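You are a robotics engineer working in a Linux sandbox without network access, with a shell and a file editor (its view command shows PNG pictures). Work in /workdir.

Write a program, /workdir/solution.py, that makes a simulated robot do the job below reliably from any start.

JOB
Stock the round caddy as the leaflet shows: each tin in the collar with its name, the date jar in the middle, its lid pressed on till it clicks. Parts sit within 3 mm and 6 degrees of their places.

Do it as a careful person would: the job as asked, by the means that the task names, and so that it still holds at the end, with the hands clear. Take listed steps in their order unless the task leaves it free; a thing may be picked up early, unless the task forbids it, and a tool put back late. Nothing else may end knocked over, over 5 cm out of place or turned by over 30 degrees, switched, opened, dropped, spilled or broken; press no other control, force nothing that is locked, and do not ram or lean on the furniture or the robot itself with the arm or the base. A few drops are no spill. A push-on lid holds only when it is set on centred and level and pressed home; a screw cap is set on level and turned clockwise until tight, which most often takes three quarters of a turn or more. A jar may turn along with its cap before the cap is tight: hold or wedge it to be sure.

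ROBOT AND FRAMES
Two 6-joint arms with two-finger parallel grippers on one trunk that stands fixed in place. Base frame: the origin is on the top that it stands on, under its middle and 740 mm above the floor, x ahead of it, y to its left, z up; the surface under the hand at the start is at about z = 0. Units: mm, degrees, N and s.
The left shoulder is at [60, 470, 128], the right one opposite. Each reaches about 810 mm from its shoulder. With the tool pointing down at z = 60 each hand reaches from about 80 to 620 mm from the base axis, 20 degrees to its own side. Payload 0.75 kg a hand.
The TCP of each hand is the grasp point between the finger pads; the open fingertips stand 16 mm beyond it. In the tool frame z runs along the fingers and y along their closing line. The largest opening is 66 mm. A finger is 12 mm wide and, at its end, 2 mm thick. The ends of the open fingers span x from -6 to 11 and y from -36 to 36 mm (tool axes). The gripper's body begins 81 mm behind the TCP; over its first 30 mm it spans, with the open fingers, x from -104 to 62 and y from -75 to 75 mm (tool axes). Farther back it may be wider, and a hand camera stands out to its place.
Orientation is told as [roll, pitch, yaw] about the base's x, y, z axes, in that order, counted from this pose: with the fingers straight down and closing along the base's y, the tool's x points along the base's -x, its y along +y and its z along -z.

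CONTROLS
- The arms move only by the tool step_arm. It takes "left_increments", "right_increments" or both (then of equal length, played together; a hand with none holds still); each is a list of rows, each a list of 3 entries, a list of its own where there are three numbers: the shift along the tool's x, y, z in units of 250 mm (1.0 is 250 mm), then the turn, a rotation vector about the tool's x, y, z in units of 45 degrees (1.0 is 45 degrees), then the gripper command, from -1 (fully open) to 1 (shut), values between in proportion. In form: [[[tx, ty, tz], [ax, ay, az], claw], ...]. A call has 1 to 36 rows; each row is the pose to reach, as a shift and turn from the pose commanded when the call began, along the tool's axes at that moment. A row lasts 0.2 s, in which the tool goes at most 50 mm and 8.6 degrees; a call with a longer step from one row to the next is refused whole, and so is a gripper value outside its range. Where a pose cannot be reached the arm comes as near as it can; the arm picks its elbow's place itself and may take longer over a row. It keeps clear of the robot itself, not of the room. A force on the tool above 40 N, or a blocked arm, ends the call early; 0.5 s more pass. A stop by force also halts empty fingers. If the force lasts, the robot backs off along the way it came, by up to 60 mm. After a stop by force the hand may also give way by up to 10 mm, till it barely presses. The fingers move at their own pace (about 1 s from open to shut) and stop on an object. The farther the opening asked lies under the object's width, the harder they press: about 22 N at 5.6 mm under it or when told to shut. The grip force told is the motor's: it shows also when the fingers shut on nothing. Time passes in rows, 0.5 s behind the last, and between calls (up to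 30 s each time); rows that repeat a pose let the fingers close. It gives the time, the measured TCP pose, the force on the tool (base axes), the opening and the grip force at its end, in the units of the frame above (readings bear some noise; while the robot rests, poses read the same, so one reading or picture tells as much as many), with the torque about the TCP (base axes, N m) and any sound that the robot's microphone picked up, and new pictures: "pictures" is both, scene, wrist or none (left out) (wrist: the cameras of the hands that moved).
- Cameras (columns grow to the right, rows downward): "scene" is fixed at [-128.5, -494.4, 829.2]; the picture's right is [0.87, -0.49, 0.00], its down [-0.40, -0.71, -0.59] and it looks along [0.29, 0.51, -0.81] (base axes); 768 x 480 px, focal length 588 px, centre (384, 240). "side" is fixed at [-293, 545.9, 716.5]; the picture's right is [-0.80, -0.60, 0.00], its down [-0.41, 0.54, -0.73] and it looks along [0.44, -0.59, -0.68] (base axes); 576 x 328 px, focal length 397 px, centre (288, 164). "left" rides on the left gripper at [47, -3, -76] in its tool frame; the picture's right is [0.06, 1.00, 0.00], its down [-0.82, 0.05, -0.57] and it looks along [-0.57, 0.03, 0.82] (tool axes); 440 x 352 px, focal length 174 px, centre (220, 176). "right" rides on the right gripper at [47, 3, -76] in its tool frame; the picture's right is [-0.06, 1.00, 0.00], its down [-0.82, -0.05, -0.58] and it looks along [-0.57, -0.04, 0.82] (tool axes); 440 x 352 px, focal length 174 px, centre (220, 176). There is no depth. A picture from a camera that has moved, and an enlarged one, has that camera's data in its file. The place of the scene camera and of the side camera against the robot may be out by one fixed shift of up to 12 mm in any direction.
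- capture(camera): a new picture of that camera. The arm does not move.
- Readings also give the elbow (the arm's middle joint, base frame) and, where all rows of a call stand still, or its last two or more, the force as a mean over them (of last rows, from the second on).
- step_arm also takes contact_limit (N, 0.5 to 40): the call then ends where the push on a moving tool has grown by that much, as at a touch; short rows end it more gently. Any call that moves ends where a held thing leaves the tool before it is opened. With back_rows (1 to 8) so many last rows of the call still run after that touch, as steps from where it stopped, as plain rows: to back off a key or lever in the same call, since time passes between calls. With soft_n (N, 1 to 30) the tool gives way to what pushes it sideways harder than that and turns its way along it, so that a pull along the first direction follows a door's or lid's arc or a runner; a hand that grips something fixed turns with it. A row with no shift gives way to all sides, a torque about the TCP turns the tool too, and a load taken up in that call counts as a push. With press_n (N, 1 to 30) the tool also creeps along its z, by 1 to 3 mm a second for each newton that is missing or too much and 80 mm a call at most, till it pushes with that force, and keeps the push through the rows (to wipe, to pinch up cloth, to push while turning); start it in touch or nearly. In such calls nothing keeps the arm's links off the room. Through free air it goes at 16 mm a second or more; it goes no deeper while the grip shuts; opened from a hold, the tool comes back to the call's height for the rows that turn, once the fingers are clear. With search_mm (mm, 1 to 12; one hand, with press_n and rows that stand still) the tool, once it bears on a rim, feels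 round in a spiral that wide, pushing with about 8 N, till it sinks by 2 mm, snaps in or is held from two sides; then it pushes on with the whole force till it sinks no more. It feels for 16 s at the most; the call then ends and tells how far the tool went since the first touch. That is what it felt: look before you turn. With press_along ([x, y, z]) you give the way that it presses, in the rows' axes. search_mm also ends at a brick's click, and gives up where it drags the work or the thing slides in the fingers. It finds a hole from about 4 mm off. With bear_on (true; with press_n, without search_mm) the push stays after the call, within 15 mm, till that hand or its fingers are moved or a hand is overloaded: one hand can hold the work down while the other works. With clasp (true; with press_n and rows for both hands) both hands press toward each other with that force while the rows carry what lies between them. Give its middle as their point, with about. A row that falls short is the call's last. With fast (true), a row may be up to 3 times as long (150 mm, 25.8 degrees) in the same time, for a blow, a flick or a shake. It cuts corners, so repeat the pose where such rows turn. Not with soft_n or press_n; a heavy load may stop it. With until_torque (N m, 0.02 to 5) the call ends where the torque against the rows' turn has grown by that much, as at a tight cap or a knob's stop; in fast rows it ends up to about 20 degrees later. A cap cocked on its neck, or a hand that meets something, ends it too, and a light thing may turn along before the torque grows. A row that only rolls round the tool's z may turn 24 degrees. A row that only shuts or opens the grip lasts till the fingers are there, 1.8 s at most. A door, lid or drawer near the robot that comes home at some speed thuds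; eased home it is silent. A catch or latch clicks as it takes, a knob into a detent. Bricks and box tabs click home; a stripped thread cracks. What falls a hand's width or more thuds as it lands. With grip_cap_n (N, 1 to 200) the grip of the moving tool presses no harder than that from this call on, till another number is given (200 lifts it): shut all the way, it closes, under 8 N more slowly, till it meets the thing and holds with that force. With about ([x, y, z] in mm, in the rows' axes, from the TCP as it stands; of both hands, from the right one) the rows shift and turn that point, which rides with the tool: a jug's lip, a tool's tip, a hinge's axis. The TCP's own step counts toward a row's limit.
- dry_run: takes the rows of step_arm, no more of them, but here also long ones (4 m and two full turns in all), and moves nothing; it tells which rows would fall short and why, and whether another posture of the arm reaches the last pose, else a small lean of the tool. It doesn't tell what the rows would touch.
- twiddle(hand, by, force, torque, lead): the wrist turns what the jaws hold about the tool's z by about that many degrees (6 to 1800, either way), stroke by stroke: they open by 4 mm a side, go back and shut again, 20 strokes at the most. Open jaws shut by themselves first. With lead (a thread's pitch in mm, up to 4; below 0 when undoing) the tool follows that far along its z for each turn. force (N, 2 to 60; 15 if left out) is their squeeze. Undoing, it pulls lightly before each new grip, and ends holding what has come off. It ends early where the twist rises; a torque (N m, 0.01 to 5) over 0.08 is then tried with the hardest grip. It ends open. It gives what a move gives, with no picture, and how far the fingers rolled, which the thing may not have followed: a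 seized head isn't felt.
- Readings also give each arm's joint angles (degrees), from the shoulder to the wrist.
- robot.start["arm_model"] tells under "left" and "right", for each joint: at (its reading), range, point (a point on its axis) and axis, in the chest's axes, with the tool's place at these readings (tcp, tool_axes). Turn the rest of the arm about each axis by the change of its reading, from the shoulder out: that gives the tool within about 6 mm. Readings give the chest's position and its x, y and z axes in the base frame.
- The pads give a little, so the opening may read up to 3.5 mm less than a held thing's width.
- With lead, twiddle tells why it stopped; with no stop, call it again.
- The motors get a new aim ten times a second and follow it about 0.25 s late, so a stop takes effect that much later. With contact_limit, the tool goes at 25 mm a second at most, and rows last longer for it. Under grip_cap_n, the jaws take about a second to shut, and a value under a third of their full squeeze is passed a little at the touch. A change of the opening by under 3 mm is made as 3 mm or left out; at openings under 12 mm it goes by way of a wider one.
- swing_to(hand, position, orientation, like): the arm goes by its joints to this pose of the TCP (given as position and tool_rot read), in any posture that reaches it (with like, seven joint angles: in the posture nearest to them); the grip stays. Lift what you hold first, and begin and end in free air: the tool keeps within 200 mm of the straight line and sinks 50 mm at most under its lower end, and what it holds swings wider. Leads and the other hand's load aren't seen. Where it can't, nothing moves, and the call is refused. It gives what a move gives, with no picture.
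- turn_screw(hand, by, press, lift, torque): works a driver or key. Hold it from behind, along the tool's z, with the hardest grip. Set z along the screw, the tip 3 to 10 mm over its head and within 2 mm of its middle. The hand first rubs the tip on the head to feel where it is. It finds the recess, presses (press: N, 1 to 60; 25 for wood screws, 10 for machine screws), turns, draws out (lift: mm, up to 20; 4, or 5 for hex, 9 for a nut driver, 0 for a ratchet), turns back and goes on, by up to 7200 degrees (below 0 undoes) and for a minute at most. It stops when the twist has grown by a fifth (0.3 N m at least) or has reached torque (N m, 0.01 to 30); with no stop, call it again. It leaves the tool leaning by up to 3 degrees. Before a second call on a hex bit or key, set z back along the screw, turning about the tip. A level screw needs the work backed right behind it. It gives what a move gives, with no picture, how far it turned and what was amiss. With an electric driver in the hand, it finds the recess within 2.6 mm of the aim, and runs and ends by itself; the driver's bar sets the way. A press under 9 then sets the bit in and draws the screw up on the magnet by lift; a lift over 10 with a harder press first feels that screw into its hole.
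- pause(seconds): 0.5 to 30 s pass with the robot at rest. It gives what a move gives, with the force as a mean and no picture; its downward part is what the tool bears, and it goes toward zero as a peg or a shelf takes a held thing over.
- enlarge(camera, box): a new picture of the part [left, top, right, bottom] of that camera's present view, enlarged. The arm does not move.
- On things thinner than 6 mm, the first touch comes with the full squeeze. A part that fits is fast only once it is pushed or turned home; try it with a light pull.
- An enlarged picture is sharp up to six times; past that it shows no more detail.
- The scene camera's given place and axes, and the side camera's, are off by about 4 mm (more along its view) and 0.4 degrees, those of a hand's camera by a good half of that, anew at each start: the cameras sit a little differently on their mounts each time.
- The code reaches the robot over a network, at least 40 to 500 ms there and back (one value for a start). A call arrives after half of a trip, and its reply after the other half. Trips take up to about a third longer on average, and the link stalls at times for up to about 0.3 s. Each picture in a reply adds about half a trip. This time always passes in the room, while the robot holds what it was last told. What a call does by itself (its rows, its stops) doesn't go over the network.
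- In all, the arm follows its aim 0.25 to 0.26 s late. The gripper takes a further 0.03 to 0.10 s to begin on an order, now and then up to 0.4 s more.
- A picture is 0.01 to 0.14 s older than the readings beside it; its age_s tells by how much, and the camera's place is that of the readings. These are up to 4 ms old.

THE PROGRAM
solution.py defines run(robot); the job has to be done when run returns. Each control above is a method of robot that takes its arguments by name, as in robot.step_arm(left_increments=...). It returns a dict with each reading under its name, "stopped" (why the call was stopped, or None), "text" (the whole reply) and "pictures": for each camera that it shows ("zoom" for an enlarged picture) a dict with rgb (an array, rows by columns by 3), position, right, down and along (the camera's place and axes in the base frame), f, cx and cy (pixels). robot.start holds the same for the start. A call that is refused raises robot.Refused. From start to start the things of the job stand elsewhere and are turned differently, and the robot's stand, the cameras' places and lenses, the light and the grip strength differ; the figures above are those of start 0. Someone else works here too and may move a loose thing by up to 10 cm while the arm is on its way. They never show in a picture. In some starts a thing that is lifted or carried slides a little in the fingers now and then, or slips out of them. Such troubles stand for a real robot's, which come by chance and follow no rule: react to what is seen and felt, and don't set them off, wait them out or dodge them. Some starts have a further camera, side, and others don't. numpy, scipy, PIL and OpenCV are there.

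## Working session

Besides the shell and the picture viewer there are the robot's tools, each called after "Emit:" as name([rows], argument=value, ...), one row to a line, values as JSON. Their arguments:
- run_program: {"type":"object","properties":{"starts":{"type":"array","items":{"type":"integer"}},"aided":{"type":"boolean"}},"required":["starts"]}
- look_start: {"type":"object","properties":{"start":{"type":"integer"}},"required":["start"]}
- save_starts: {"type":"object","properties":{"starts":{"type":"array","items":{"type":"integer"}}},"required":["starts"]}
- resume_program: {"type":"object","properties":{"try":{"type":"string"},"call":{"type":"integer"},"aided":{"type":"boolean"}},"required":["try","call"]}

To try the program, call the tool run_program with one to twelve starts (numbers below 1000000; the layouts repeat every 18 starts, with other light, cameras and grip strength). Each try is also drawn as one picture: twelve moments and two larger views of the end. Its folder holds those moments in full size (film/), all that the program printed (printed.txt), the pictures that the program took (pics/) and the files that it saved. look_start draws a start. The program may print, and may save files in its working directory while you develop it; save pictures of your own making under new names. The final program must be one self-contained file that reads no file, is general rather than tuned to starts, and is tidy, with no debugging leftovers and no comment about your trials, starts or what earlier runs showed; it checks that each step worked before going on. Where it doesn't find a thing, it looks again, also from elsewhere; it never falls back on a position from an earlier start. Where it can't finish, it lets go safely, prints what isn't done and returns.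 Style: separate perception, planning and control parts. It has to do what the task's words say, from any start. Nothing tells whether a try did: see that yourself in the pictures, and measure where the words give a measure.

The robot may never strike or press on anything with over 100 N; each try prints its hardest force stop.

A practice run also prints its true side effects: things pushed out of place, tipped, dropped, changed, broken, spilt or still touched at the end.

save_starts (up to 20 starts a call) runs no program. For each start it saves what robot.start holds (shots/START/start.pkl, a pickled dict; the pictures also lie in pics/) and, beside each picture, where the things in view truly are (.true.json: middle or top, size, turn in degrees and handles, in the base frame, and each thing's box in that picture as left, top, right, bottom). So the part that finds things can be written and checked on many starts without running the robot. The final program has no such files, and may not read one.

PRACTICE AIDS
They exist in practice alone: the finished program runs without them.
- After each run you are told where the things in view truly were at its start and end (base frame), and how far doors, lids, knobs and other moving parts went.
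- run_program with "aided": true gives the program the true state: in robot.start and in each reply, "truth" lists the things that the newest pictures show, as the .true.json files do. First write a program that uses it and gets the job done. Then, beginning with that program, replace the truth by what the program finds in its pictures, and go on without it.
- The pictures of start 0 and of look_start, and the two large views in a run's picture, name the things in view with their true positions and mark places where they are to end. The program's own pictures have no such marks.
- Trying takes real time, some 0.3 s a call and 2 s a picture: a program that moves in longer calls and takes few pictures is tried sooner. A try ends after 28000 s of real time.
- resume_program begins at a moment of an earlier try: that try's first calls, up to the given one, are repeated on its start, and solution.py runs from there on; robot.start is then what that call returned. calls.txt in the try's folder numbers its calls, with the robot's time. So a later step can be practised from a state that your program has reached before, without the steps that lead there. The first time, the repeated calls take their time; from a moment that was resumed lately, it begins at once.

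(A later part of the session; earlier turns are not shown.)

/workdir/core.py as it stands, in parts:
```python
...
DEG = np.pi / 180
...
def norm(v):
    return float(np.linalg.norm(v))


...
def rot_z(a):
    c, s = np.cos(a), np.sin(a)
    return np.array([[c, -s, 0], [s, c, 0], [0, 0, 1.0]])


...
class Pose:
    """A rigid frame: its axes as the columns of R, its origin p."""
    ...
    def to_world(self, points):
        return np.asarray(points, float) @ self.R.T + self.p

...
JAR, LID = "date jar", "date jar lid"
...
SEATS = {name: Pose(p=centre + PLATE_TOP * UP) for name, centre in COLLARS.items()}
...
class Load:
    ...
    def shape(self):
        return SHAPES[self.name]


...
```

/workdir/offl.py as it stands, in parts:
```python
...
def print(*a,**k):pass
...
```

```bash
cd /workdir; cat > t_end38.py <<'E'
from core import *
N=["walnut","sesame","coconut","cardamom","ghee","pumpkin seed","cashew","pistachio",JAR,LID]
D={109:(352,48,-90,277,80,276,17,319,-28,382,-28,427,16,428,79,383,124,320,124,352,48,352,48),
110:(305,100,-90,229,132,229,69,273,25,336,24,381,68,381,132,336,176,274,175,304,100,304,100),
111:(319,11,174,358,82,295,90,247,51,241,-12,280,-61,342,-67,391,-29,398,34,319,12,319,12),
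112:(355,50,-90,279,81,279,19,323,-26,387,-26,430,18,430,82,386,127,324,126,355,50,355,50),
113:(345,50,94,422,24,418,87,371,128,308,123,267,75,271,13,318,-29,382,-24,345,50,345,50),
114:(305,0,-90,229,31,229,-31,274,-76,336,-76,380,-31,381,31,336,76,273,76,305,1,305,1),
115:(255,0,-90,178,32,179,-31,224,-76,287,-76,331,-30,331,31,287,75,224,75,255,1,255,1),
116:(314,12,-92,240,45,238,-17,281,-63,343,-66,389,-23,391,41,348,87,285,88,315,12,315,12),
117:(305,0,-90,229,31,229,-31,274,-76,337,-76,380,-32,380,31,336,76,274,76,304,0,304,0),
118:(364,33,-89,288,64,288,1,334,-43,397,-41,440,3,440,65,394,110,331,109,363,34,363,34),
119:(305,0,-90,230,31,229,-32,273,-76,335,-76,381,-31,381,32,337,76,274,75,305,1,305,1),
120:(352,160,-92,277,193,275,131,317,86,381,84,427,126,429,188,385,235,323,237,352,160,352,160)}
for s,d in D.items():
    P=Pose(rot_z((d[2]+90)*DEG),(d[0],d[1],0))
    print(s,'worst %.1f mm'%max(norm(P.to_world(SEATS[n].p)[:2]-d[3+2*k:5+2*k]) for k,n in enumerate(N)))
E
python3 t_end38.py; ls runs/038_start111/film; cmp solution.py runs/038_start120/solution.py && echo same
```

```text
109 worst 1.6 mm
110 worst 1.0 mm
111 worst 1.1 mm
112 worst 1.3 mm
113 worst 1.6 mm
114 worst 1.0 mm
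115 worst 1.4 mm
116 worst 1.2 mm
117 worst 1.0 mm
118 worst 1.4 mm
119 worst 1.4 mm
120 worst 1.2 mm
00_0s.png
01_44s.png
02_68s.png
03_115s.png
04_168s.png
05_222s.png
06_314s.png
07_396s.png
08_543s.png
09_754s.png
10_843s.png
11_953s.png
same
```

View /workdir/runs/038_start110/film.png

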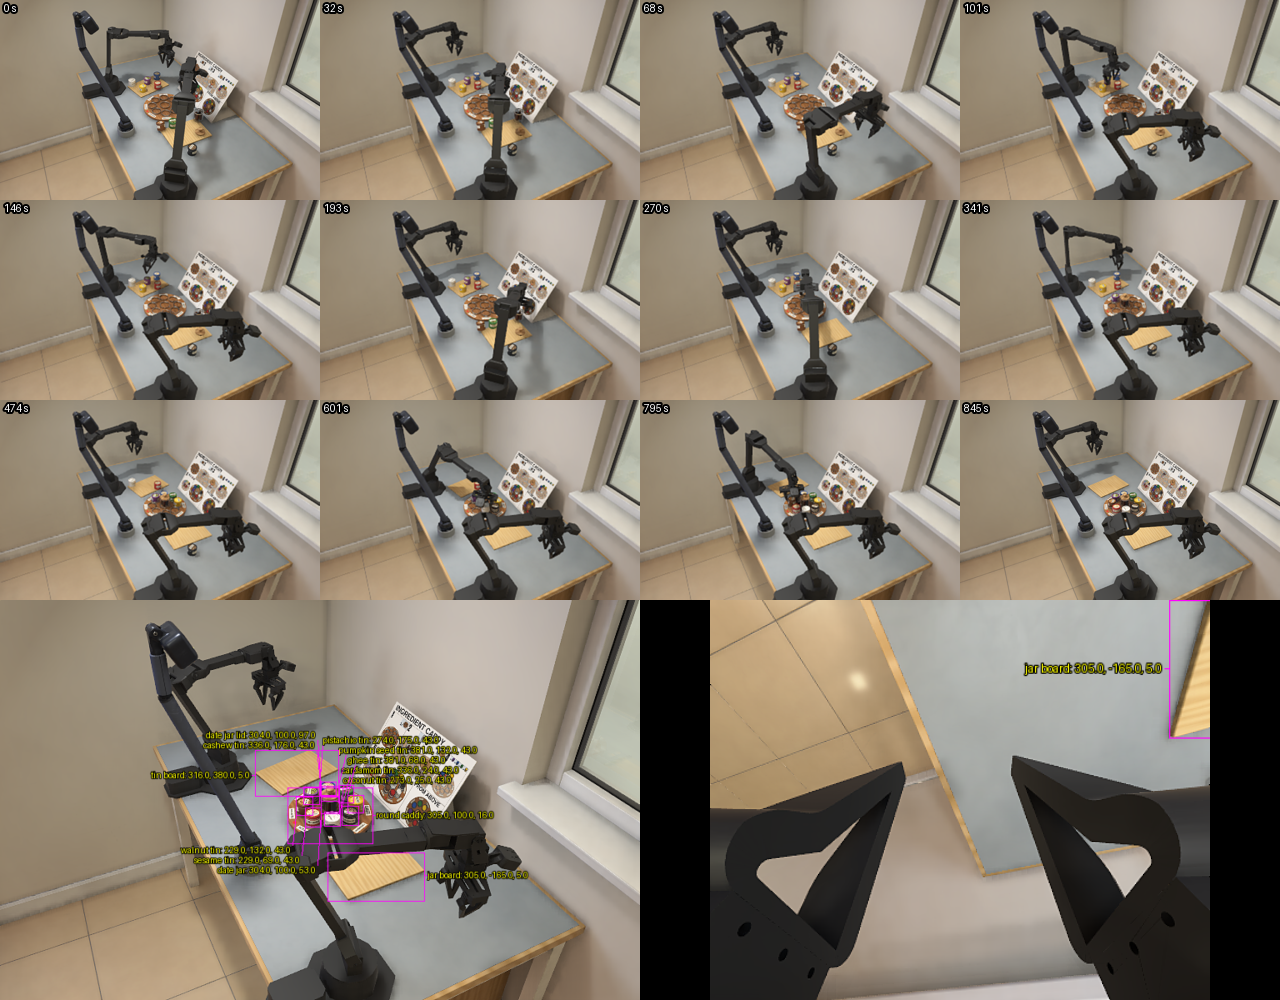

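View /workdir/runs/038_start111/film.png

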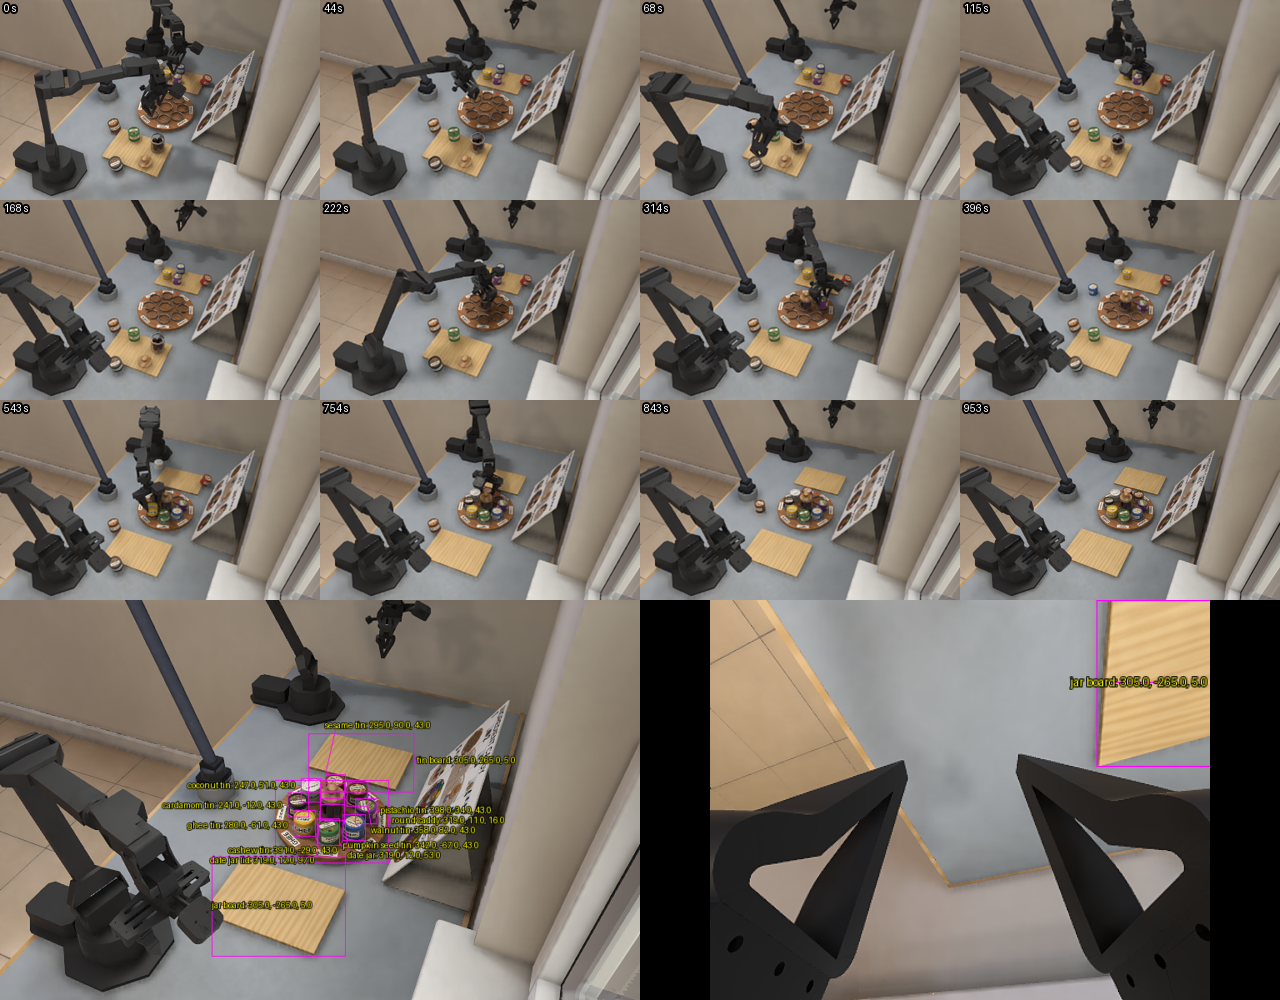

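```bash
cd /workdir; python3 - <<'E'
import glob,cv2,numpy as np
rows=[]
for s in (111,113):
    f=sorted(glob.glob(f'runs/038_start{s}/pics/*.png'))[-12:];print(s,[x.split('/')[-1] for x in f])
    ims=[cv2.imread(x) for x in f];ims=[i for i in ims if i.shape[:2]==(352,440)]
    rows.append(np.hstack([cv2.resize(i[:230],None,fx=1.6,fy=1.6,interpolation=cv2.INTER_CUBIC) for i in (ims[-5],ims[-1])]))
cv2.imwrite('v/end38.png',np.vstack(rows))
E
ls v | grep -i leaf
```

```text
111 ['411_left.png', '417_left.png', '419_left.png', '421_left.png', '423_left.png', '425_left.png', '427_left.png', '429_left.png', '431_left.png', '433_left.png', '436_left.png', '438_left.png']
113 ['375_right.png', '377_right.png', '382_right.png', '384_right.png', '387_right.png', '392_right.png', '394_right.png', '396_right.png', '398_right.png', '401_right.png', '403_right.png', '405_right.png']
leaf_m.png
```

View /workdir/v/end38.png

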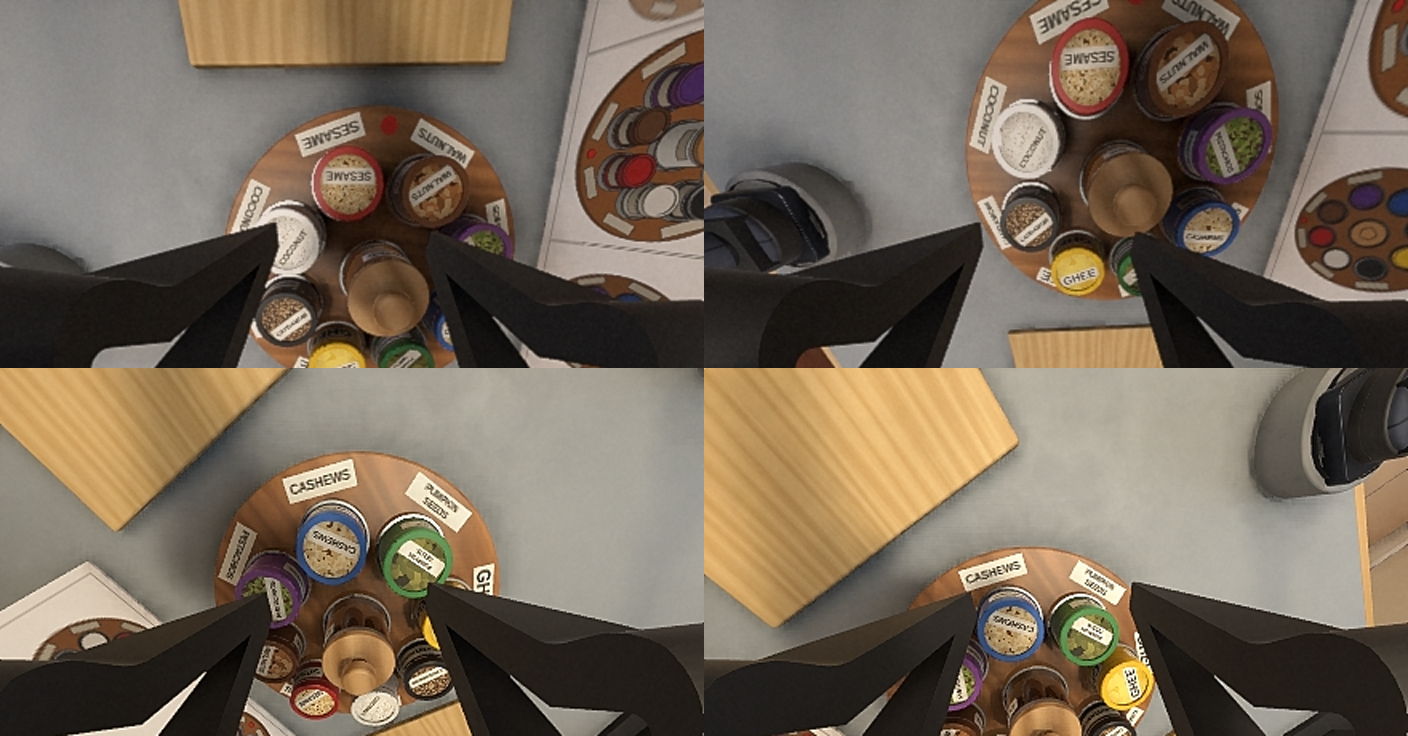

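Emit:
run_program(starts=[121,122,123,124,125,144,2003,30011,40404,555555,60606,777001])

```text
start 121: the program ran to its end; ended at 849 s after 331 calls; force stops 0; side effects: none; picture: runs/039_start121/film.png
truly, at the start (base frame, mm): round caddy middle [300.0, 115.0, 16.0], turned -85.0 degrees; walnut tin middle [392.0, -85.0, 33.0], turned 176.0 degrees; sesame tin middle [388.0, 323.0, 33.0], turned -90.0 degrees; coconut tin middle [189.0, 406.0, 33.0], turned -175.0 degrees; cardamom tin middle [171.0, -281.0, 23.0], turned 145.0 degrees; ghee tin middle [314.0, 423.0, 33.0], turned -142.0 degrees; pumpkin seed tin middle [314.0, -88.0, 33.0], turned -125.0 degrees; cashew tin middle [428.0, 398.0, 33.0], turned -124.0 degrees; pistachio tin middle [198.0, 322.0, 33.0], turned -9.0 degrees; date jar middle [433.0, -173.0, 43.0], turned 164.0 degrees; date jar lid middle [334.0, -235.0, 28.0], turned 122.0 degrees; tin board middle [305.0, 365.0, 5.0], turned -90.0 degrees; leaflet middle [583.0, 61.0, 133.0], turned -90.0 degrees; jar board middle [317.0, -165.0, 5.0], turned -86.0 degrees
truly, at the end (base frame, mm): round caddy middle [300.0, 115.0, 16.0], turned -85.0 degrees; walnut tin middle [222.0, 140.0, 43.0], turned -162.0 degrees; sesame tin middle [228.0, 78.0, 43.0], turned -89.0 degrees; coconut tin middle [275.0, 37.0, 43.0], turned 87.0 degrees; cardamom tin middle [339.0, 42.0, 43.0], turned 147.0 degrees; ghee tin middle [378.0, 90.0, 43.0], turned 173.0 degrees; pumpkin seed tin middle [374.0, 153.0, 43.0], turned -118.0 degrees; cashew tin middle [325.0, 194.0, 43.0], turned -87.0 degrees; pistachio tin middle [263.0, 188.0, 43.0], turned -20.0 degrees; date jar middle [301.0, 116.0, 53.0], turned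 -170.0 degrees; date jar lid middle [301.0, 116.0, 97.0], turned 174.0 degrees; tin board middle [305.0, 365.0, 5.0], turned -90.0 degrees; jar board middle [317.0, -165.0, 5.0], turned -86.0 degrees
The caddy is stocked.

start 122: the program ran to its end; ended at 1001 s after 411 calls; force stops 0; side effects: none; picture: runs/039_start122/film.png
truly, at the start (base frame, mm): round caddy middle [343.0, 160.0, 16.0], turned -84.0 degrees; walnut tin middle [285.0, -60.0, 33.0], turned -91.0 degrees; sesame tin middle [466.0, 374.0, 33.0], turned -108.0 degrees; coconut tin middle [209.0, 407.0, 28.0], turned 122.0 degrees; cardamom tin middle [265.0, -252.0, 23.0], turned -53.0 degrees; ghee tin middle [462.0, 456.0, 33.0], turned -60.0 degrees; pumpkin seed tin middle [479.0, -171.0, 33.0], turned -163.0 degrees; cashew tin middle [343.0, 475.0, 33.0], turned 127.0 degrees; pistachio tin middle [393.0, 378.0, 33.0], turned -8.0 degrees; date jar middle [451.0, -65.0, 43.0], turned -91.0 degrees; date jar lid middle [369.0, -169.0, 28.0], turned -66.0 degrees; jar board middle [368.0, -104.0, 5.0], turned -91.0 degrees; tin board middle [355.0, 415.0, 5.0], turned -90.0 degrees; leaflet middle [633.0, 165.0, 133.0], turned -91.0 degrees
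truly, at the end (base frame, mm): round caddy middle [343.0, 160.0, 16.0], turned -84.0 degrees; walnut tin middle [264.0, 184.0, 43.0], turned -87.0 degrees; sesame tin middle [271.0, 121.0, 43.0], turned -99.0 degrees; coconut tin middle [318.0, 82.0, 43.0], turned 124.0 degrees; cardamom tin middle [381.0, 87.0, 43.0], turned -21.0 degrees; ghee tin middle [421.0, 136.0, 43.0], turned -105.0 degrees; pumpkin seed tin middle [415.0, 199.0, 43.0], turned -65.0 degrees; cashew tin middle [366.0, 238.0, 43.0], turned 157.0 degrees; pistachio tin middle [304.0, 232.0, 43.0], turned -38.0 degrees; date jar middle [343.0, 160.0, 53.0], turned -83.0 degrees; date jar lid middle [343.0, 160.0, 97.0], turned -5.0 degrees; tin board middle [355.0, 415.0, 5.0], turned -90.0 degrees
Looking again: the walnut is not where it was.
The caddy is stocked.

start 123: the program ran to its end; ended at 998 s after 393 calls; force stops 0; side effects: none; picture: runs/039_start123/film.png
truly, at the start (base frame, mm): round caddy middle [309.0, -69.0, 16.0], turned -89.0 degrees; walnut tin middle [226.0, -290.0, 33.0], turned -93.0 degrees; sesame tin middle [185.0, 135.0, 33.0], turned -69.0 degrees; coconut tin middle [183.0, 345.0, 23.0], turned 87.0 degrees; cardamom tin middle [151.0, -330.0, 23.0], turned 154.0 degrees; ghee tin middle [391.0, 316.0, 29.0], turned -149.0 degrees; pumpkin seed tin middle [317.0, -304.0, 33.0], turned 102.0 degrees; cashew tin middle [393.0, 211.0, 33.0], turned 139.0 degrees; pistachio tin middle [226.0, 255.0, 33.0], turned -118.0 degrees; date jar middle [409.0, -303.0, 43.0], turned -137.0 degrees; date jar lid middle [295.0, -382.0, 28.0], turned 70.0 degrees; jar board middle [307.0, -336.0, 5.0], turned -93.0 degrees; tin board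 middle [305.0, 215.0, 5.0], turned -90.0 degrees; leaflet middle [580.0, -44.0, 133.0], turned -88.0 degrees
truly, at the end (base frame, mm): round caddy middle [309.0, -69.0, 16.0], turned -89.0 degrees; walnut tin middle [233.0, -39.0, 43.0], turned -70.0 degrees; sesame tin middle [234.0, -101.0, 43.0], turned -68.0 degrees; coconut tin middle [280.0, -146.0, 43.0], turned -11.0 degrees; cardamom tin middle [343.0, -144.0, 43.0], turned 177.0 degrees; ghee tin middle [385.0, -99.0, 43.0], turned 99.0 degrees; pumpkin seed tin middle [384.0, -36.0, 43.0], turned 73.0 degrees; cashew tin middle [339.0, 8.0, 43.0], turned 42.0 degrees; pistachio tin middle [276.0, 7.0, 43.0], turned -133.0 degrees; date jar middle [309.0, -68.0, 53.0], turned -100.0 degrees; date jar lid middle [309.0, -68.0, 97.0], turned 108.0 degrees; jar board middle [307.0, -336.0, 5.0], turned -93.0 degrees; tin board middle [305.0, 215.0, 5.0], turned -90.0 degrees
The caddy is stocked.

start 124: the program ran to its end; ended at 848 s after 356 calls; force stops 0; side effects: none; picture: runs/039_start124/film.png
truly, at the start (base frame, mm): round caddy middle [255.0, 50.0, 16.0], turned -90.0 degrees; walnut tin middle [138.0, -192.0, 33.0], turned -180.0 degrees; sesame tin middle [310.0, 256.0, 33.0], turned -83.0 degrees; coconut tin middle [86.0, 301.0, 23.0], turned -13.0 degrees; cardamom tin middle [147.0, -282.0, 33.0], turned 144.0 degrees; ghee tin middle [217.0, 243.0, 33.0], turned 149.0 degrees; pumpkin seed tin middle [253.0, -172.0, 33.0], turned -86.0 degrees; cashew tin middle [233.0, 351.0, 33.0], turned -30.0 degrees; pistachio tin middle [357.0, 419.0, 30.0], turned -157.0 degrees; date jar middle [321.0, -152.0, 43.0], turned -174.0 degrees; date jar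 lid middle [292.0, -263.0, 28.0], turned 22.0 degrees; jar board middle [256.0, -214.0, 5.0], turned -86.0 degrees; leaflet middle [533.0, 80.0, 133.0], turned -89.0 degrees; tin board middle [266.0, 321.0, 5.0], turned -90.0 degrees
truly, at the end (base frame, mm): round caddy middle [255.0, 50.0, 16.0], turned -90.0 degrees; walnut tin middle [179.0, 81.0, 43.0], turned 173.0 degrees; sesame tin middle [179.0, 18.0, 43.0], turned -67.0 degrees; coconut tin middle [223.0, -25.0, 43.0], turned -109.0 degrees; cardamom tin middle [286.0, -25.0, 43.0], turned 144.0 degrees; ghee tin middle [330.0, 19.0, 43.0], turned 142.0 degrees; pumpkin seed tin middle [331.0, 82.0, 43.0], turned -18.0 degrees; cashew tin middle [286.0, 126.0, 43.0], turned 30.0 degrees; pistachio tin middle [224.0, 125.0, 43.0], turned 116.0 degrees; date jar middle [256.0, 51.0, 53.0], turned -160.0 degrees; date jar lid middle [256.0, 51.0, 97.0], turned 37.0 degrees; tin board middle [266.0, 321.0, 5.0], turned -90.0 degrees; jar board middle [256.0, -214.0, 5.0], turned -86.0 degrees
Looking again: the date jar lid is not where it was.
The caddy is stocked.

start 125: the program ran to its end; ended at 926 s after 355 calls; force stops 0; side effects: none; picture: runs/039_start125/film.png
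truly, at the start (base frame, mm): round caddy middle [316.0, -3.0, 16.0], turned -91.0 degrees; walnut tin middle [159.0, -227.0, 30.0], turned 68.0 degrees; sesame tin middle [188.0, 233.0, 33.0], turned -162.0 degrees; coconut tin middle [220.0, 346.0, 33.0], turned 79.0 degrees; cardamom tin middle [166.0, -322.0, 30.0], turned -110.0 degrees; ghee tin middle [292.0, 234.0, 33.0], turned -70.0 degrees; pumpkin seed tin middle [282.0, -189.0, 33.0], turned -167.0 degrees; cashew tin middle [305.0, 307.0, 33.0], turned -90.0 degrees; pistachio tin middle [395.0, 306.0, 33.0], turned -39.0 degrees; date jar middle [380.0, -220.0, 43.0], turned -86.0 degrees; date jar lid middle [347.0, -306.0, 28.0], turned 94.0 degrees; jar board middle [299.0, -265.0, 5.0], turned -86.0 degrees; leaflet middle [593.0, 37.0, 133.0], turned -91.0 degrees; tin board middle [305.0, 265.0, 5.0], turned -90.0 degrees
truly, at the end (base frame, mm): round caddy middle [316.0, -3.0, 16.0], turned -91.0 degrees; walnut tin middle [240.0, 29.0, 43.0], turned 18.0 degrees; sesame tin middle [240.0, -34.0, 43.0], turned -125.0 degrees; coconut tin middle [284.0, -78.0, 43.0], turned 154.0 degrees; cardamom tin middle [347.0, -80.0, 43.0], turned -134.0 degrees; ghee tin middle [391.0, -35.0, 43.0], turned 12.0 degrees; pumpkin seed tin middle [392.0, 27.0, 43.0], turned -115.0 degrees; cashew tin middle [349.0, 71.0, 43.0], turned -22.0 degrees; pistachio tin middle [286.0, 73.0, 43.0], turned -69.0 degrees; date jar middle [316.0, -2.0, 53.0], turned -64.0 degrees; date jar lid middle [316.0, -2.0, 97.0], turned 124.0 degrees; jar board middle [299.0, -265.0, 5.0], turned -86.0 degrees; tin board middle [305.0, 265.0, 5.0], turned -90.0 degrees
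The caddy is stocked.

start 144: the program ran to its end; ended at 964 s after 421 calls; force stops 0; side effects: none; picture: runs/039_start144/film.png
truly, at the start (base frame, mm): round caddy middle [209.0, -1.0, 16.0], turned -89.0 degrees; walnut tin middle [59.0, -209.0, 28.0], turned -58.0 degrees; sesame tin middle [317.0, 193.0, 33.0], turned -33.0 degrees; coconut tin middle [94.0, 336.0, 33.0], turned -124.0 degrees; cardamom tin middle [57.0, -288.0, 28.0], turned 98.0 degrees; ghee tin middle [70.0, 217.0, 31.0], turned -13.0 degrees; pumpkin seed tin middle [151.0, -208.0, 33.0], turned -156.0 degrees; cashew tin middle [261.0, 294.0, 33.0], turned 72.0 degrees; pistachio tin middle [183.0, 362.0, 30.0], turned -23.0 degrees; date jar middle [301.0, -224.0, 43.0], turned -113.0 degrees; date jar lid middle [226.0, -324.0, 28.0], turned 32.0 degrees; leaflet middle [480.0, -75.0, 133.0], turned -92.0 degrees; jar board middle [205.0, -265.0, 5.0], turned -90.0 degrees; tin board middle [205.0, 265.0, 5.0], turned -90.0 degrees
truly, at the end (base frame, mm): round caddy middle [209.0, -1.0, 16.0], turned -89.0 degrees; walnut tin middle [133.0, 29.0, 43.0], turned -95.0 degrees; sesame tin middle [134.0, -33.0, 43.0], turned -11.0 degrees; coconut tin middle [179.0, -76.0, 43.0], turned 140.0 degrees; cardamom tin middle [241.0, -76.0, 43.0], turned 78.0 degrees; ghee tin middle [285.0, -32.0, 43.0], turned 49.0 degrees; pumpkin seed tin middle [284.0, 32.0, 43.0], turned 134.0 degrees; cashew tin middle [240.0, 74.0, 43.0], turned -22.0 degrees; pistachio tin middle [176.0, 75.0, 43.0], turned -54.0 degrees; date jar middle [210.0, -1.0, 53.0], turned -82.0 degrees; date jar lid middle [210.0, -1.0, 97.0], turned 62.0 degrees; tin board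 middle [205.0, 265.0, 5.0], turned -90.0 degrees; jar board middle [205.0, -265.0, 5.0], turned -90.0 degrees
Looking again: the pumpkin seed is not where it was.
The caddy is stocked.

start 2003: the program ran to its end; ended at 858 s after 349 calls; force stops 0; side effects: none; picture: runs/039_start2003/film.png
truly, at the start (base frame, mm): round caddy middle [344.0, 50.0, 16.0], turned 94.0 degrees; walnut tin middle [241.0, -167.0, 33.0], turned 28.0 degrees; sesame tin middle [473.0, 269.0, 33.0], turned 44.0 degrees; coconut tin middle [202.0, 374.0, 27.0], turned -33.0 degrees; cardamom tin middle [245.0, -314.0, 29.0], turned -61.0 degrees; ghee tin middle [272.0, 273.0, 33.0], turned -90.0 degrees; pumpkin seed tin middle [346.0, -145.0, 33.0], turned -19.0 degrees; cashew tin middle [382.0, 352.0, 33.0], turned -63.0 degrees; pistachio tin middle [355.0, 273.0, 33.0], turned -90.0 degrees; date jar middle [465.0, -166.0, 43.0], turned 30.0 degrees; date jar lid middle [461.0, -274.0, 28.0], turned 28.0 degrees; jar board middle [355.0, -215.0, 5.0], turned -90.0 degrees; tin board middle [355.0, 315.0, 5.0], turned -90.0 degrees; leaflet middle [623.0, 81.0, 133.0], turned -90.0 degrees
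truly, at the end (base frame, mm): round caddy middle [344.0, 50.0, 16.0], turned 94.0 degrees; walnut tin middle [422.0, 23.0, 43.0], turned 43.0 degrees; sesame tin middle [417.0, 86.0, 43.0], turned 52.0 degrees; coconut tin middle [371.0, 128.0, 43.0], turned 29.0 degrees; cardamom tin middle [309.0, 123.0, 43.0], turned 10.0 degrees; ghee tin middle [267.0, 76.0, 43.0], turned -105.0 degrees; pumpkin seed tin middle [271.0, 13.0, 43.0], turned -64.0 degrees; cashew tin middle [318.0, -28.0, 43.0], turned -55.0 degrees; pistachio tin middle [381.0, -25.0, 43.0], turned -93.0 degrees; date jar middle [345.0, 50.0, 53.0], turned 51.0 degrees; date jar lid middle [345.0, 50.0, 97.0], turned 66.0 degrees; tin board middle [355.0, 315.0, 5.0], turned -90.0 degrees; jar board middle [355.0, -215.0, 5.0], turned -90.0 degrees
Looking again: the pistachio is not where it was.
The caddy is stocked.

start 30011: the program ran to its end; ended at 815 s after 330 calls; force stops 0; side effects: none; picture: runs/039_start30011/film.png
truly, at the start (base frame, mm): round caddy middle [345.0, 49.0, 16.0], turned 94.0 degrees; walnut tin middle [241.0, -167.0, 33.0], turned 28.0 degrees; sesame tin middle [473.0, 269.0, 33.0], turned 44.0 degrees; coconut tin middle [202.0, 374.0, 27.0], turned -33.0 degrees; cardamom tin middle [245.0, -314.0, 29.0], turned -61.0 degrees; ghee tin middle [272.0, 273.0, 33.0], turned -90.0 degrees; pumpkin seed tin middle [346.0, -145.0, 33.0], turned -19.0 degrees; cashew tin middle [382.0, 352.0, 33.0], turned -63.0 degrees; pistachio tin middle [355.0, 273.0, 33.0], turned -90.0 degrees; date jar middle [465.0, -166.0, 43.0], turned 29.0 degrees; date jar lid middle [461.0, -274.0, 28.0], turned 28.0 degrees; jar board middle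 [355.0, -215.0, 5.0], turned -90.0 degrees; tin board middle [355.0, 315.0, 5.0], turned -90.0 degrees; leaflet middle [623.0, 80.0, 133.0], turned -90.0 degrees
truly, at the end (base frame, mm): round caddy middle [345.0, 49.0, 16.0], turned 94.0 degrees; walnut tin middle [422.0, 23.0, 43.0], turned 35.0 degrees; sesame tin middle [418.0, 86.0, 43.0], turned 44.0 degrees; coconut tin middle [370.0, 127.0, 43.0], turned 18.0 degrees; cardamom tin middle [308.0, 122.0, 43.0], turned 6.0 degrees; ghee tin middle [266.0, 76.0, 43.0], turned -105.0 degrees; pumpkin seed tin middle [271.0, 12.0, 43.0], turned -64.0 degrees; cashew tin middle [318.0, -28.0, 43.0], turned -55.0 degrees; pistachio tin middle [380.0, -24.0, 43.0], turned -98.0 degrees; date jar middle [345.0, 50.0, 53.0], turned 52.0 degrees; date jar lid middle [345.0, 50.0, 97.0], turned 67.0 degrees; tin board middle [355.0, 315.0, 5.0], turned -90.0 degrees; jar board middle [355.0, -215.0, 5.0], turned -90.0 degrees
The caddy is stocked.

start 40404: the program ran to its end; ended at 806 s after 321 calls; force stops 0; side effects: none; picture: runs/039_start40404/film.png
truly, at the start (base frame, mm): round caddy middle [352.0, 160.0, 16.0], turned -92.0 degrees; walnut tin middle [272.0, -61.0, 33.0], turned 105.0 degrees; sesame tin middle [495.0, 382.0, 29.0], turned 150.0 degrees; coconut tin middle [230.0, 538.0, 23.0], turned -144.0 degrees; cardamom tin middle [264.0, -246.0, 23.0], turned 5.0 degrees; ghee tin middle [252.0, 386.0, 33.0], turned -67.0 degrees; pumpkin seed tin middle [359.0, -54.0, 33.0], turned 138.0 degrees; cashew tin middle [369.0, 476.0, 33.0], turned -37.0 degrees; pistachio tin middle [377.0, 386.0, 33.0], turned 5.0 degrees; date jar middle [477.0, -115.0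, 43.0], turned 133.0 degrees; date jar lid middle [362.0, -174.0, 28.0], turned -95.0 degrees; jar board middle [355.0, -115.0, 5.0], turned -90.0 degrees; tin board middle [355.0, 415.0, 5.0], turned -90.0 degrees; leaflet middle [640.0, 167.0, 133.0], turned -91.0 degrees
truly, at the end (base frame, mm): round caddy middle [352.0, 160.0, 16.0], turned -92.0 degrees; walnut tin middle [278.0, 193.0, 43.0], turned 68.0 degrees; sesame tin middle [274.0, 132.0, 43.0], turned 68.0 degrees; coconut tin middle [318.0, 86.0, 43.0], turned -144.0 degrees; cardamom tin middle [381.0, 83.0, 43.0], turned 43.0 degrees; ghee tin middle [426.0, 126.0, 43.0], turned -97.0 degrees; pumpkin seed tin middle [428.0, 189.0, 43.0], turned 130.0 degrees; cashew tin middle [386.0, 235.0, 43.0], turned -14.0 degrees; pistachio tin middle [323.0, 237.0, 43.0], turned -25.0 degrees; date jar middle [352.0, 159.0, 53.0], turned -151.0 degrees; date jar lid middle [352.0, 159.0, 97.0], turned -35.0 degrees; tin board middle [355.0, 415.0, 5.0], turned -90.0 degrees
The caddy is stocked.

start 555555: the program ran to its end; ended at 905 s after 367 calls; force stops 0; side effects: none; picture: runs/039_start555555/film.png
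truly, at the start (base frame, mm): round caddy middle [319.0, 11.0, 16.0], turned 174.0 degrees; walnut tin middle [152.0, -194.0, 27.0], turned -131.0 degrees; sesame tin middle [441.0, 286.0, 30.0], turned 50.0 degrees; coconut tin middle [144.0, 331.0, 23.0], turned 57.0 degrees; cardamom tin middle [263.0, -371.0, 28.0], turned 44.0 degrees; ghee tin middle [229.0, 251.0, 33.0], turned -6.0 degrees; pumpkin seed tin middle [260.0, -209.0, 33.0], turned -144.0 degrees; cashew tin middle [281.0, 327.0, 33.0], turned 2.0 degrees; pistachio tin middle [296.0, 232.0, 33.0], turned -90.0 degrees; date jar middle [378.0, -223.0, 43.0], turned 149.0 degrees; date jar lid middle [360.0, -310.0, 28.0], turned 90.0 degrees; jar board middle [305.0, -265.0, 5.0], turned -90.0 degrees; leaflet middle [589.0, 83.0, 133.0], turned -90.0 degrees; tin board middle [305.0, 265.0, 5.0], turned -90.0 degrees
truly, at the end (base frame, mm): round caddy middle [319.0, 11.0, 16.0], turned 174.0 degrees; walnut tin middle [358.0, 83.0, 43.0], turned -101.0 degrees; sesame tin middle [295.0, 90.0, 43.0], turned 174.0 degrees; coconut tin middle [247.0, 51.0, 43.0], turned 49.0 degrees; cardamom tin middle [240.0, -13.0, 43.0], turned 144.0 degrees; ghee tin middle [280.0, -61.0, 43.0], turned 16.0 degrees; pumpkin seed tin middle [341.0, -67.0, 43.0], turned -136.0 degrees; cashew tin middle [391.0, -28.0, 43.0], turned -6.0 degrees; pistachio tin middle [397.0, 34.0, 43.0], turned -60.0 degrees; date jar middle [319.0, 12.0, 53.0], turned 173.0 degrees; date jar lid middle [319.0, 12.0, 97.0], turned 120.0 degrees; tin board middle [305.0, 265.0, 5.0], turned -90.0 degrees; jar board middle [305.0, -265.0, 5.0], turned -90.0 degrees
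The caddy is stocked.

start 60606: the program ran to its end; ended at 1111 s after 428 calls; force stops 0; side effects: none; picture: runs/039_start60606/film.png
truly, at the start (base frame, mm): round caddy middle [209.0, -1.0, 16.0], turned -89.0 degrees; walnut tin middle [59.0, -209.0, 28.0], turned -58.0 degrees; sesame tin middle [317.0, 193.0, 33.0], turned -33.0 degrees; coconut tin middle [94.0, 336.0, 33.0], turned -124.0 degrees; cardamom tin middle [57.0, -288.0, 28.0], turned 98.0 degrees; ghee tin middle [70.0, 217.0, 31.0], turned -13.0 degrees; pumpkin seed tin middle [151.0, -208.0, 33.0], turned -156.0 degrees; cashew tin middle [261.0, 294.0, 33.0], turned 72.0 degrees; pistachio tin middle [183.0, 362.0, 30.0], turned -23.0 degrees; date jar middle [301.0, -224.0, 43.0], turned -113.0 degrees; date jar lid middle [226.0, -324.0, 28.0], turned 32.0 degrees; leaflet middle [480.0, -75.0, 133.0], turned -92.0 degrees; jar board middle [205.0, -265.0, 5.0], turned -90.0 degrees; tin board middle [205.0, 265.0, 5.0], turned -90.0 degrees
truly, at the end (base frame, mm): round caddy middle [209.0, -1.0, 16.0], turned -89.0 degrees; walnut tin middle [132.0, 29.0, 43.0], turned -95.0 degrees; sesame tin middle [133.0, -33.0, 43.0], turned -11.0 degrees; coconut tin middle [178.0, -78.0, 43.0], turned 138.0 degrees; cardamom tin middle [241.0, -77.0, 43.0], turned 60.0 degrees; ghee tin middle [286.0, -31.0, 43.0], turned 48.0 degrees; pumpkin seed tin middle [284.0, 31.0, 43.0], turned 128.0 degrees; cashew tin middle [239.0, 75.0, 43.0], turned -25.0 degrees; pistachio tin middle [176.0, 74.0, 43.0], turned -48.0 degrees; date jar middle [209.0, -1.0, 53.0], turned -82.0 degrees; date jar lid middle [209.0, -1.0, 97.0], turned 62.0 degrees; tin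 board middle [205.0, 265.0, 5.0], turned -90.0 degrees; jar board middle [205.0, -265.0, 5.0], turned -90.0 degrees
Looking again: the cardamom is not where it was.
Looking again: the cardamom is nowhere to be seen.
The caddy is stocked.

start 777001: the program ran to its end; ended at 779 s after 339 calls; force stops 0; side effects: none; picture: runs/039_start777001/film.png
truly, at the start (base frame, mm): round caddy middle [300.0, 115.0, 16.0], turned -85.0 degrees; walnut tin middle [392.0, -85.0, 33.0], turned 176.0 degrees; sesame tin middle [388.0, 323.0, 33.0], turned -90.0 degrees; coconut tin middle [189.0, 406.0, 33.0], turned -175.0 degrees; cardamom tin middle [171.0, -281.0, 23.0], turned 145.0 degrees; ghee tin middle [314.0, 423.0, 33.0], turned -142.0 degrees; pumpkin seed tin middle [314.0, -88.0, 33.0], turned -125.0 degrees; cashew tin middle [428.0, 398.0, 33.0], turned -124.0 degrees; pistachio tin middle [198.0, 322.0, 33.0], turned -9.0 degrees; date jar middle [433.0, -173.0, 43.0], turned 164.0 degrees; date jar lid middle [334.0, -235.0, 28.0], turned 122.0 degrees; tin board middle [305.0, 365.0, 5.0], turned -90.0 degrees; leaflet middle [583.0, 61.0, 133.0], turned -90.0 degrees; jar board middle [317.0, -165.0, 5.0], turned -86.0 degrees
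truly, at the end (base frame, mm): round caddy middle [300.0, 115.0, 16.0], turned -85.0 degrees; walnut tin middle [222.0, 141.0, 43.0], turned -162.0 degrees; sesame tin middle [227.0, 77.0, 43.0], turned -90.0 degrees; coconut tin middle [276.0, 38.0, 43.0], turned 89.0 degrees; cardamom tin middle [338.0, 42.0, 43.0], turned 145.0 degrees; ghee tin middle [379.0, 90.0, 43.0], turned 178.0 degrees; pumpkin seed tin middle [373.0, 154.0, 43.0], turned -126.0 degrees; cashew tin middle [325.0, 194.0, 43.0], turned -79.0 degrees; pistachio tin middle [264.0, 188.0, 43.0], turned -17.0 degrees; date jar middle [301.0, 116.0, 53.0], turned -167.0 degrees; date jar lid middle [301.0, 116.0, 97.0], turned 174.0 degrees; tin board middle [305.0, 365.0, 5.0], turned -90.0 degrees; jar board middle [317.0, -165.0, 5.0], turned -86.0 degrees
The caddy is stocked.
```

```bash
cd /workdir; python3 - <<'E'
from core import *
N=["walnut","sesame","coconut","cardamom","ghee","pumpkin seed","cashew","pistachio",JAR,LID]
D={121:(300,115,-85,222,140,228,78,275,37,339,42,378,90,374,153,325,194,263,188,301,116,301,116),
122:(343,160,-84,264,184,271,121,318,82,381,87,421,136,415,199,366,238,304,232,343,160,343,160),
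123:(309,-69,-89,233,-39,234,-101,280,-146,343,-144,385,-99,384,-36,339,8,276,7,309,-68,309,-68),
124:(255,50,-90,179,81,179,18,223,-25,286,-25,330,19,331,82,286,126,224,125,256,51,256,51),
125:(316,-3,-91,240,29,240,-34,284,-78,347,-80,391,-35,392,27,349,71,286,73,316,-2,316,-2),
144:(209,-1,-89,133,29,134,-33,179,-76,241,-76,285,-32,284,32,240,74,176,75,210,-1,210,-1),
2003:(344,50,94,422,23,417,86,371,128,309,123,267,76,271,13,318,-28,381,-25,345,50,345,50),
30011:(345,49,94,422,23,418,86,370,127,308,122,266,76,271,12,318,-28,380,-24,345,50,345,50),
40404:(352,160,-92,278,193,274,132,318,86,381,83,426,126,428,189,386,235,323,237,352,159,352,159),
555555:(319,11,174,358,83,295,90,247,51,240,-13,280,-61,341,-67,391,-28,397,34,319,12,319,12),
60606:(209,-1,-89,132,29,133,-33,178,-78,241,-77,286,-31,284,31,239,75,176,74,209,-1,209,-1),
777001:(300,115,-85,222,141,227,77,276,38,338,42,379,90,373,154,325,194,264,188,301,116,301,116)}
for s,d in D.items():
    P=Pose(rot_z((d[2]+90)*DEG),(d[0],d[1],0))
    print(s,'worst %.1f mm'%max(norm(P.to_world(SEATS[n].p)[:2]-d[3+2*k:5+2*k]) for k,n in enumerate(N)))
E
cmp solution.py runs/039_start777001/solution.py && cmp solution.py solution_v8.py && echo same; cat runs/03[89]_*/printed.txt | grep -v stocked | sed 's/the [a-z ]* is /X is /' | cut -c1-110 | sort | uniq -c; grep -nE "#|\"\"\"" solution.py | grep -iE "trial|start [0-9]|earlier run|debug|todo"
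```

```text
121 worst 1.4 mm
122 worst 1.8 mm
123 worst 1.3 mm
124 worst 1.4 mm
125 worst 1.2 mm
144 worst 1.6 mm
2003 worst 1.7 mm
30011 worst 1.6 mm
40404 worst 1.4 mm
555555 worst 1.4 mm
60606 worst 1.2 mm
777001 worst 1.9 mm
same
      9 Looking again: X is not where it was.
      1 Looking again: X is nowhere to be seen.
      1 Looking again: the left arm did not finish its move (stopped in row 8 (left hand): the held thing left the too
```

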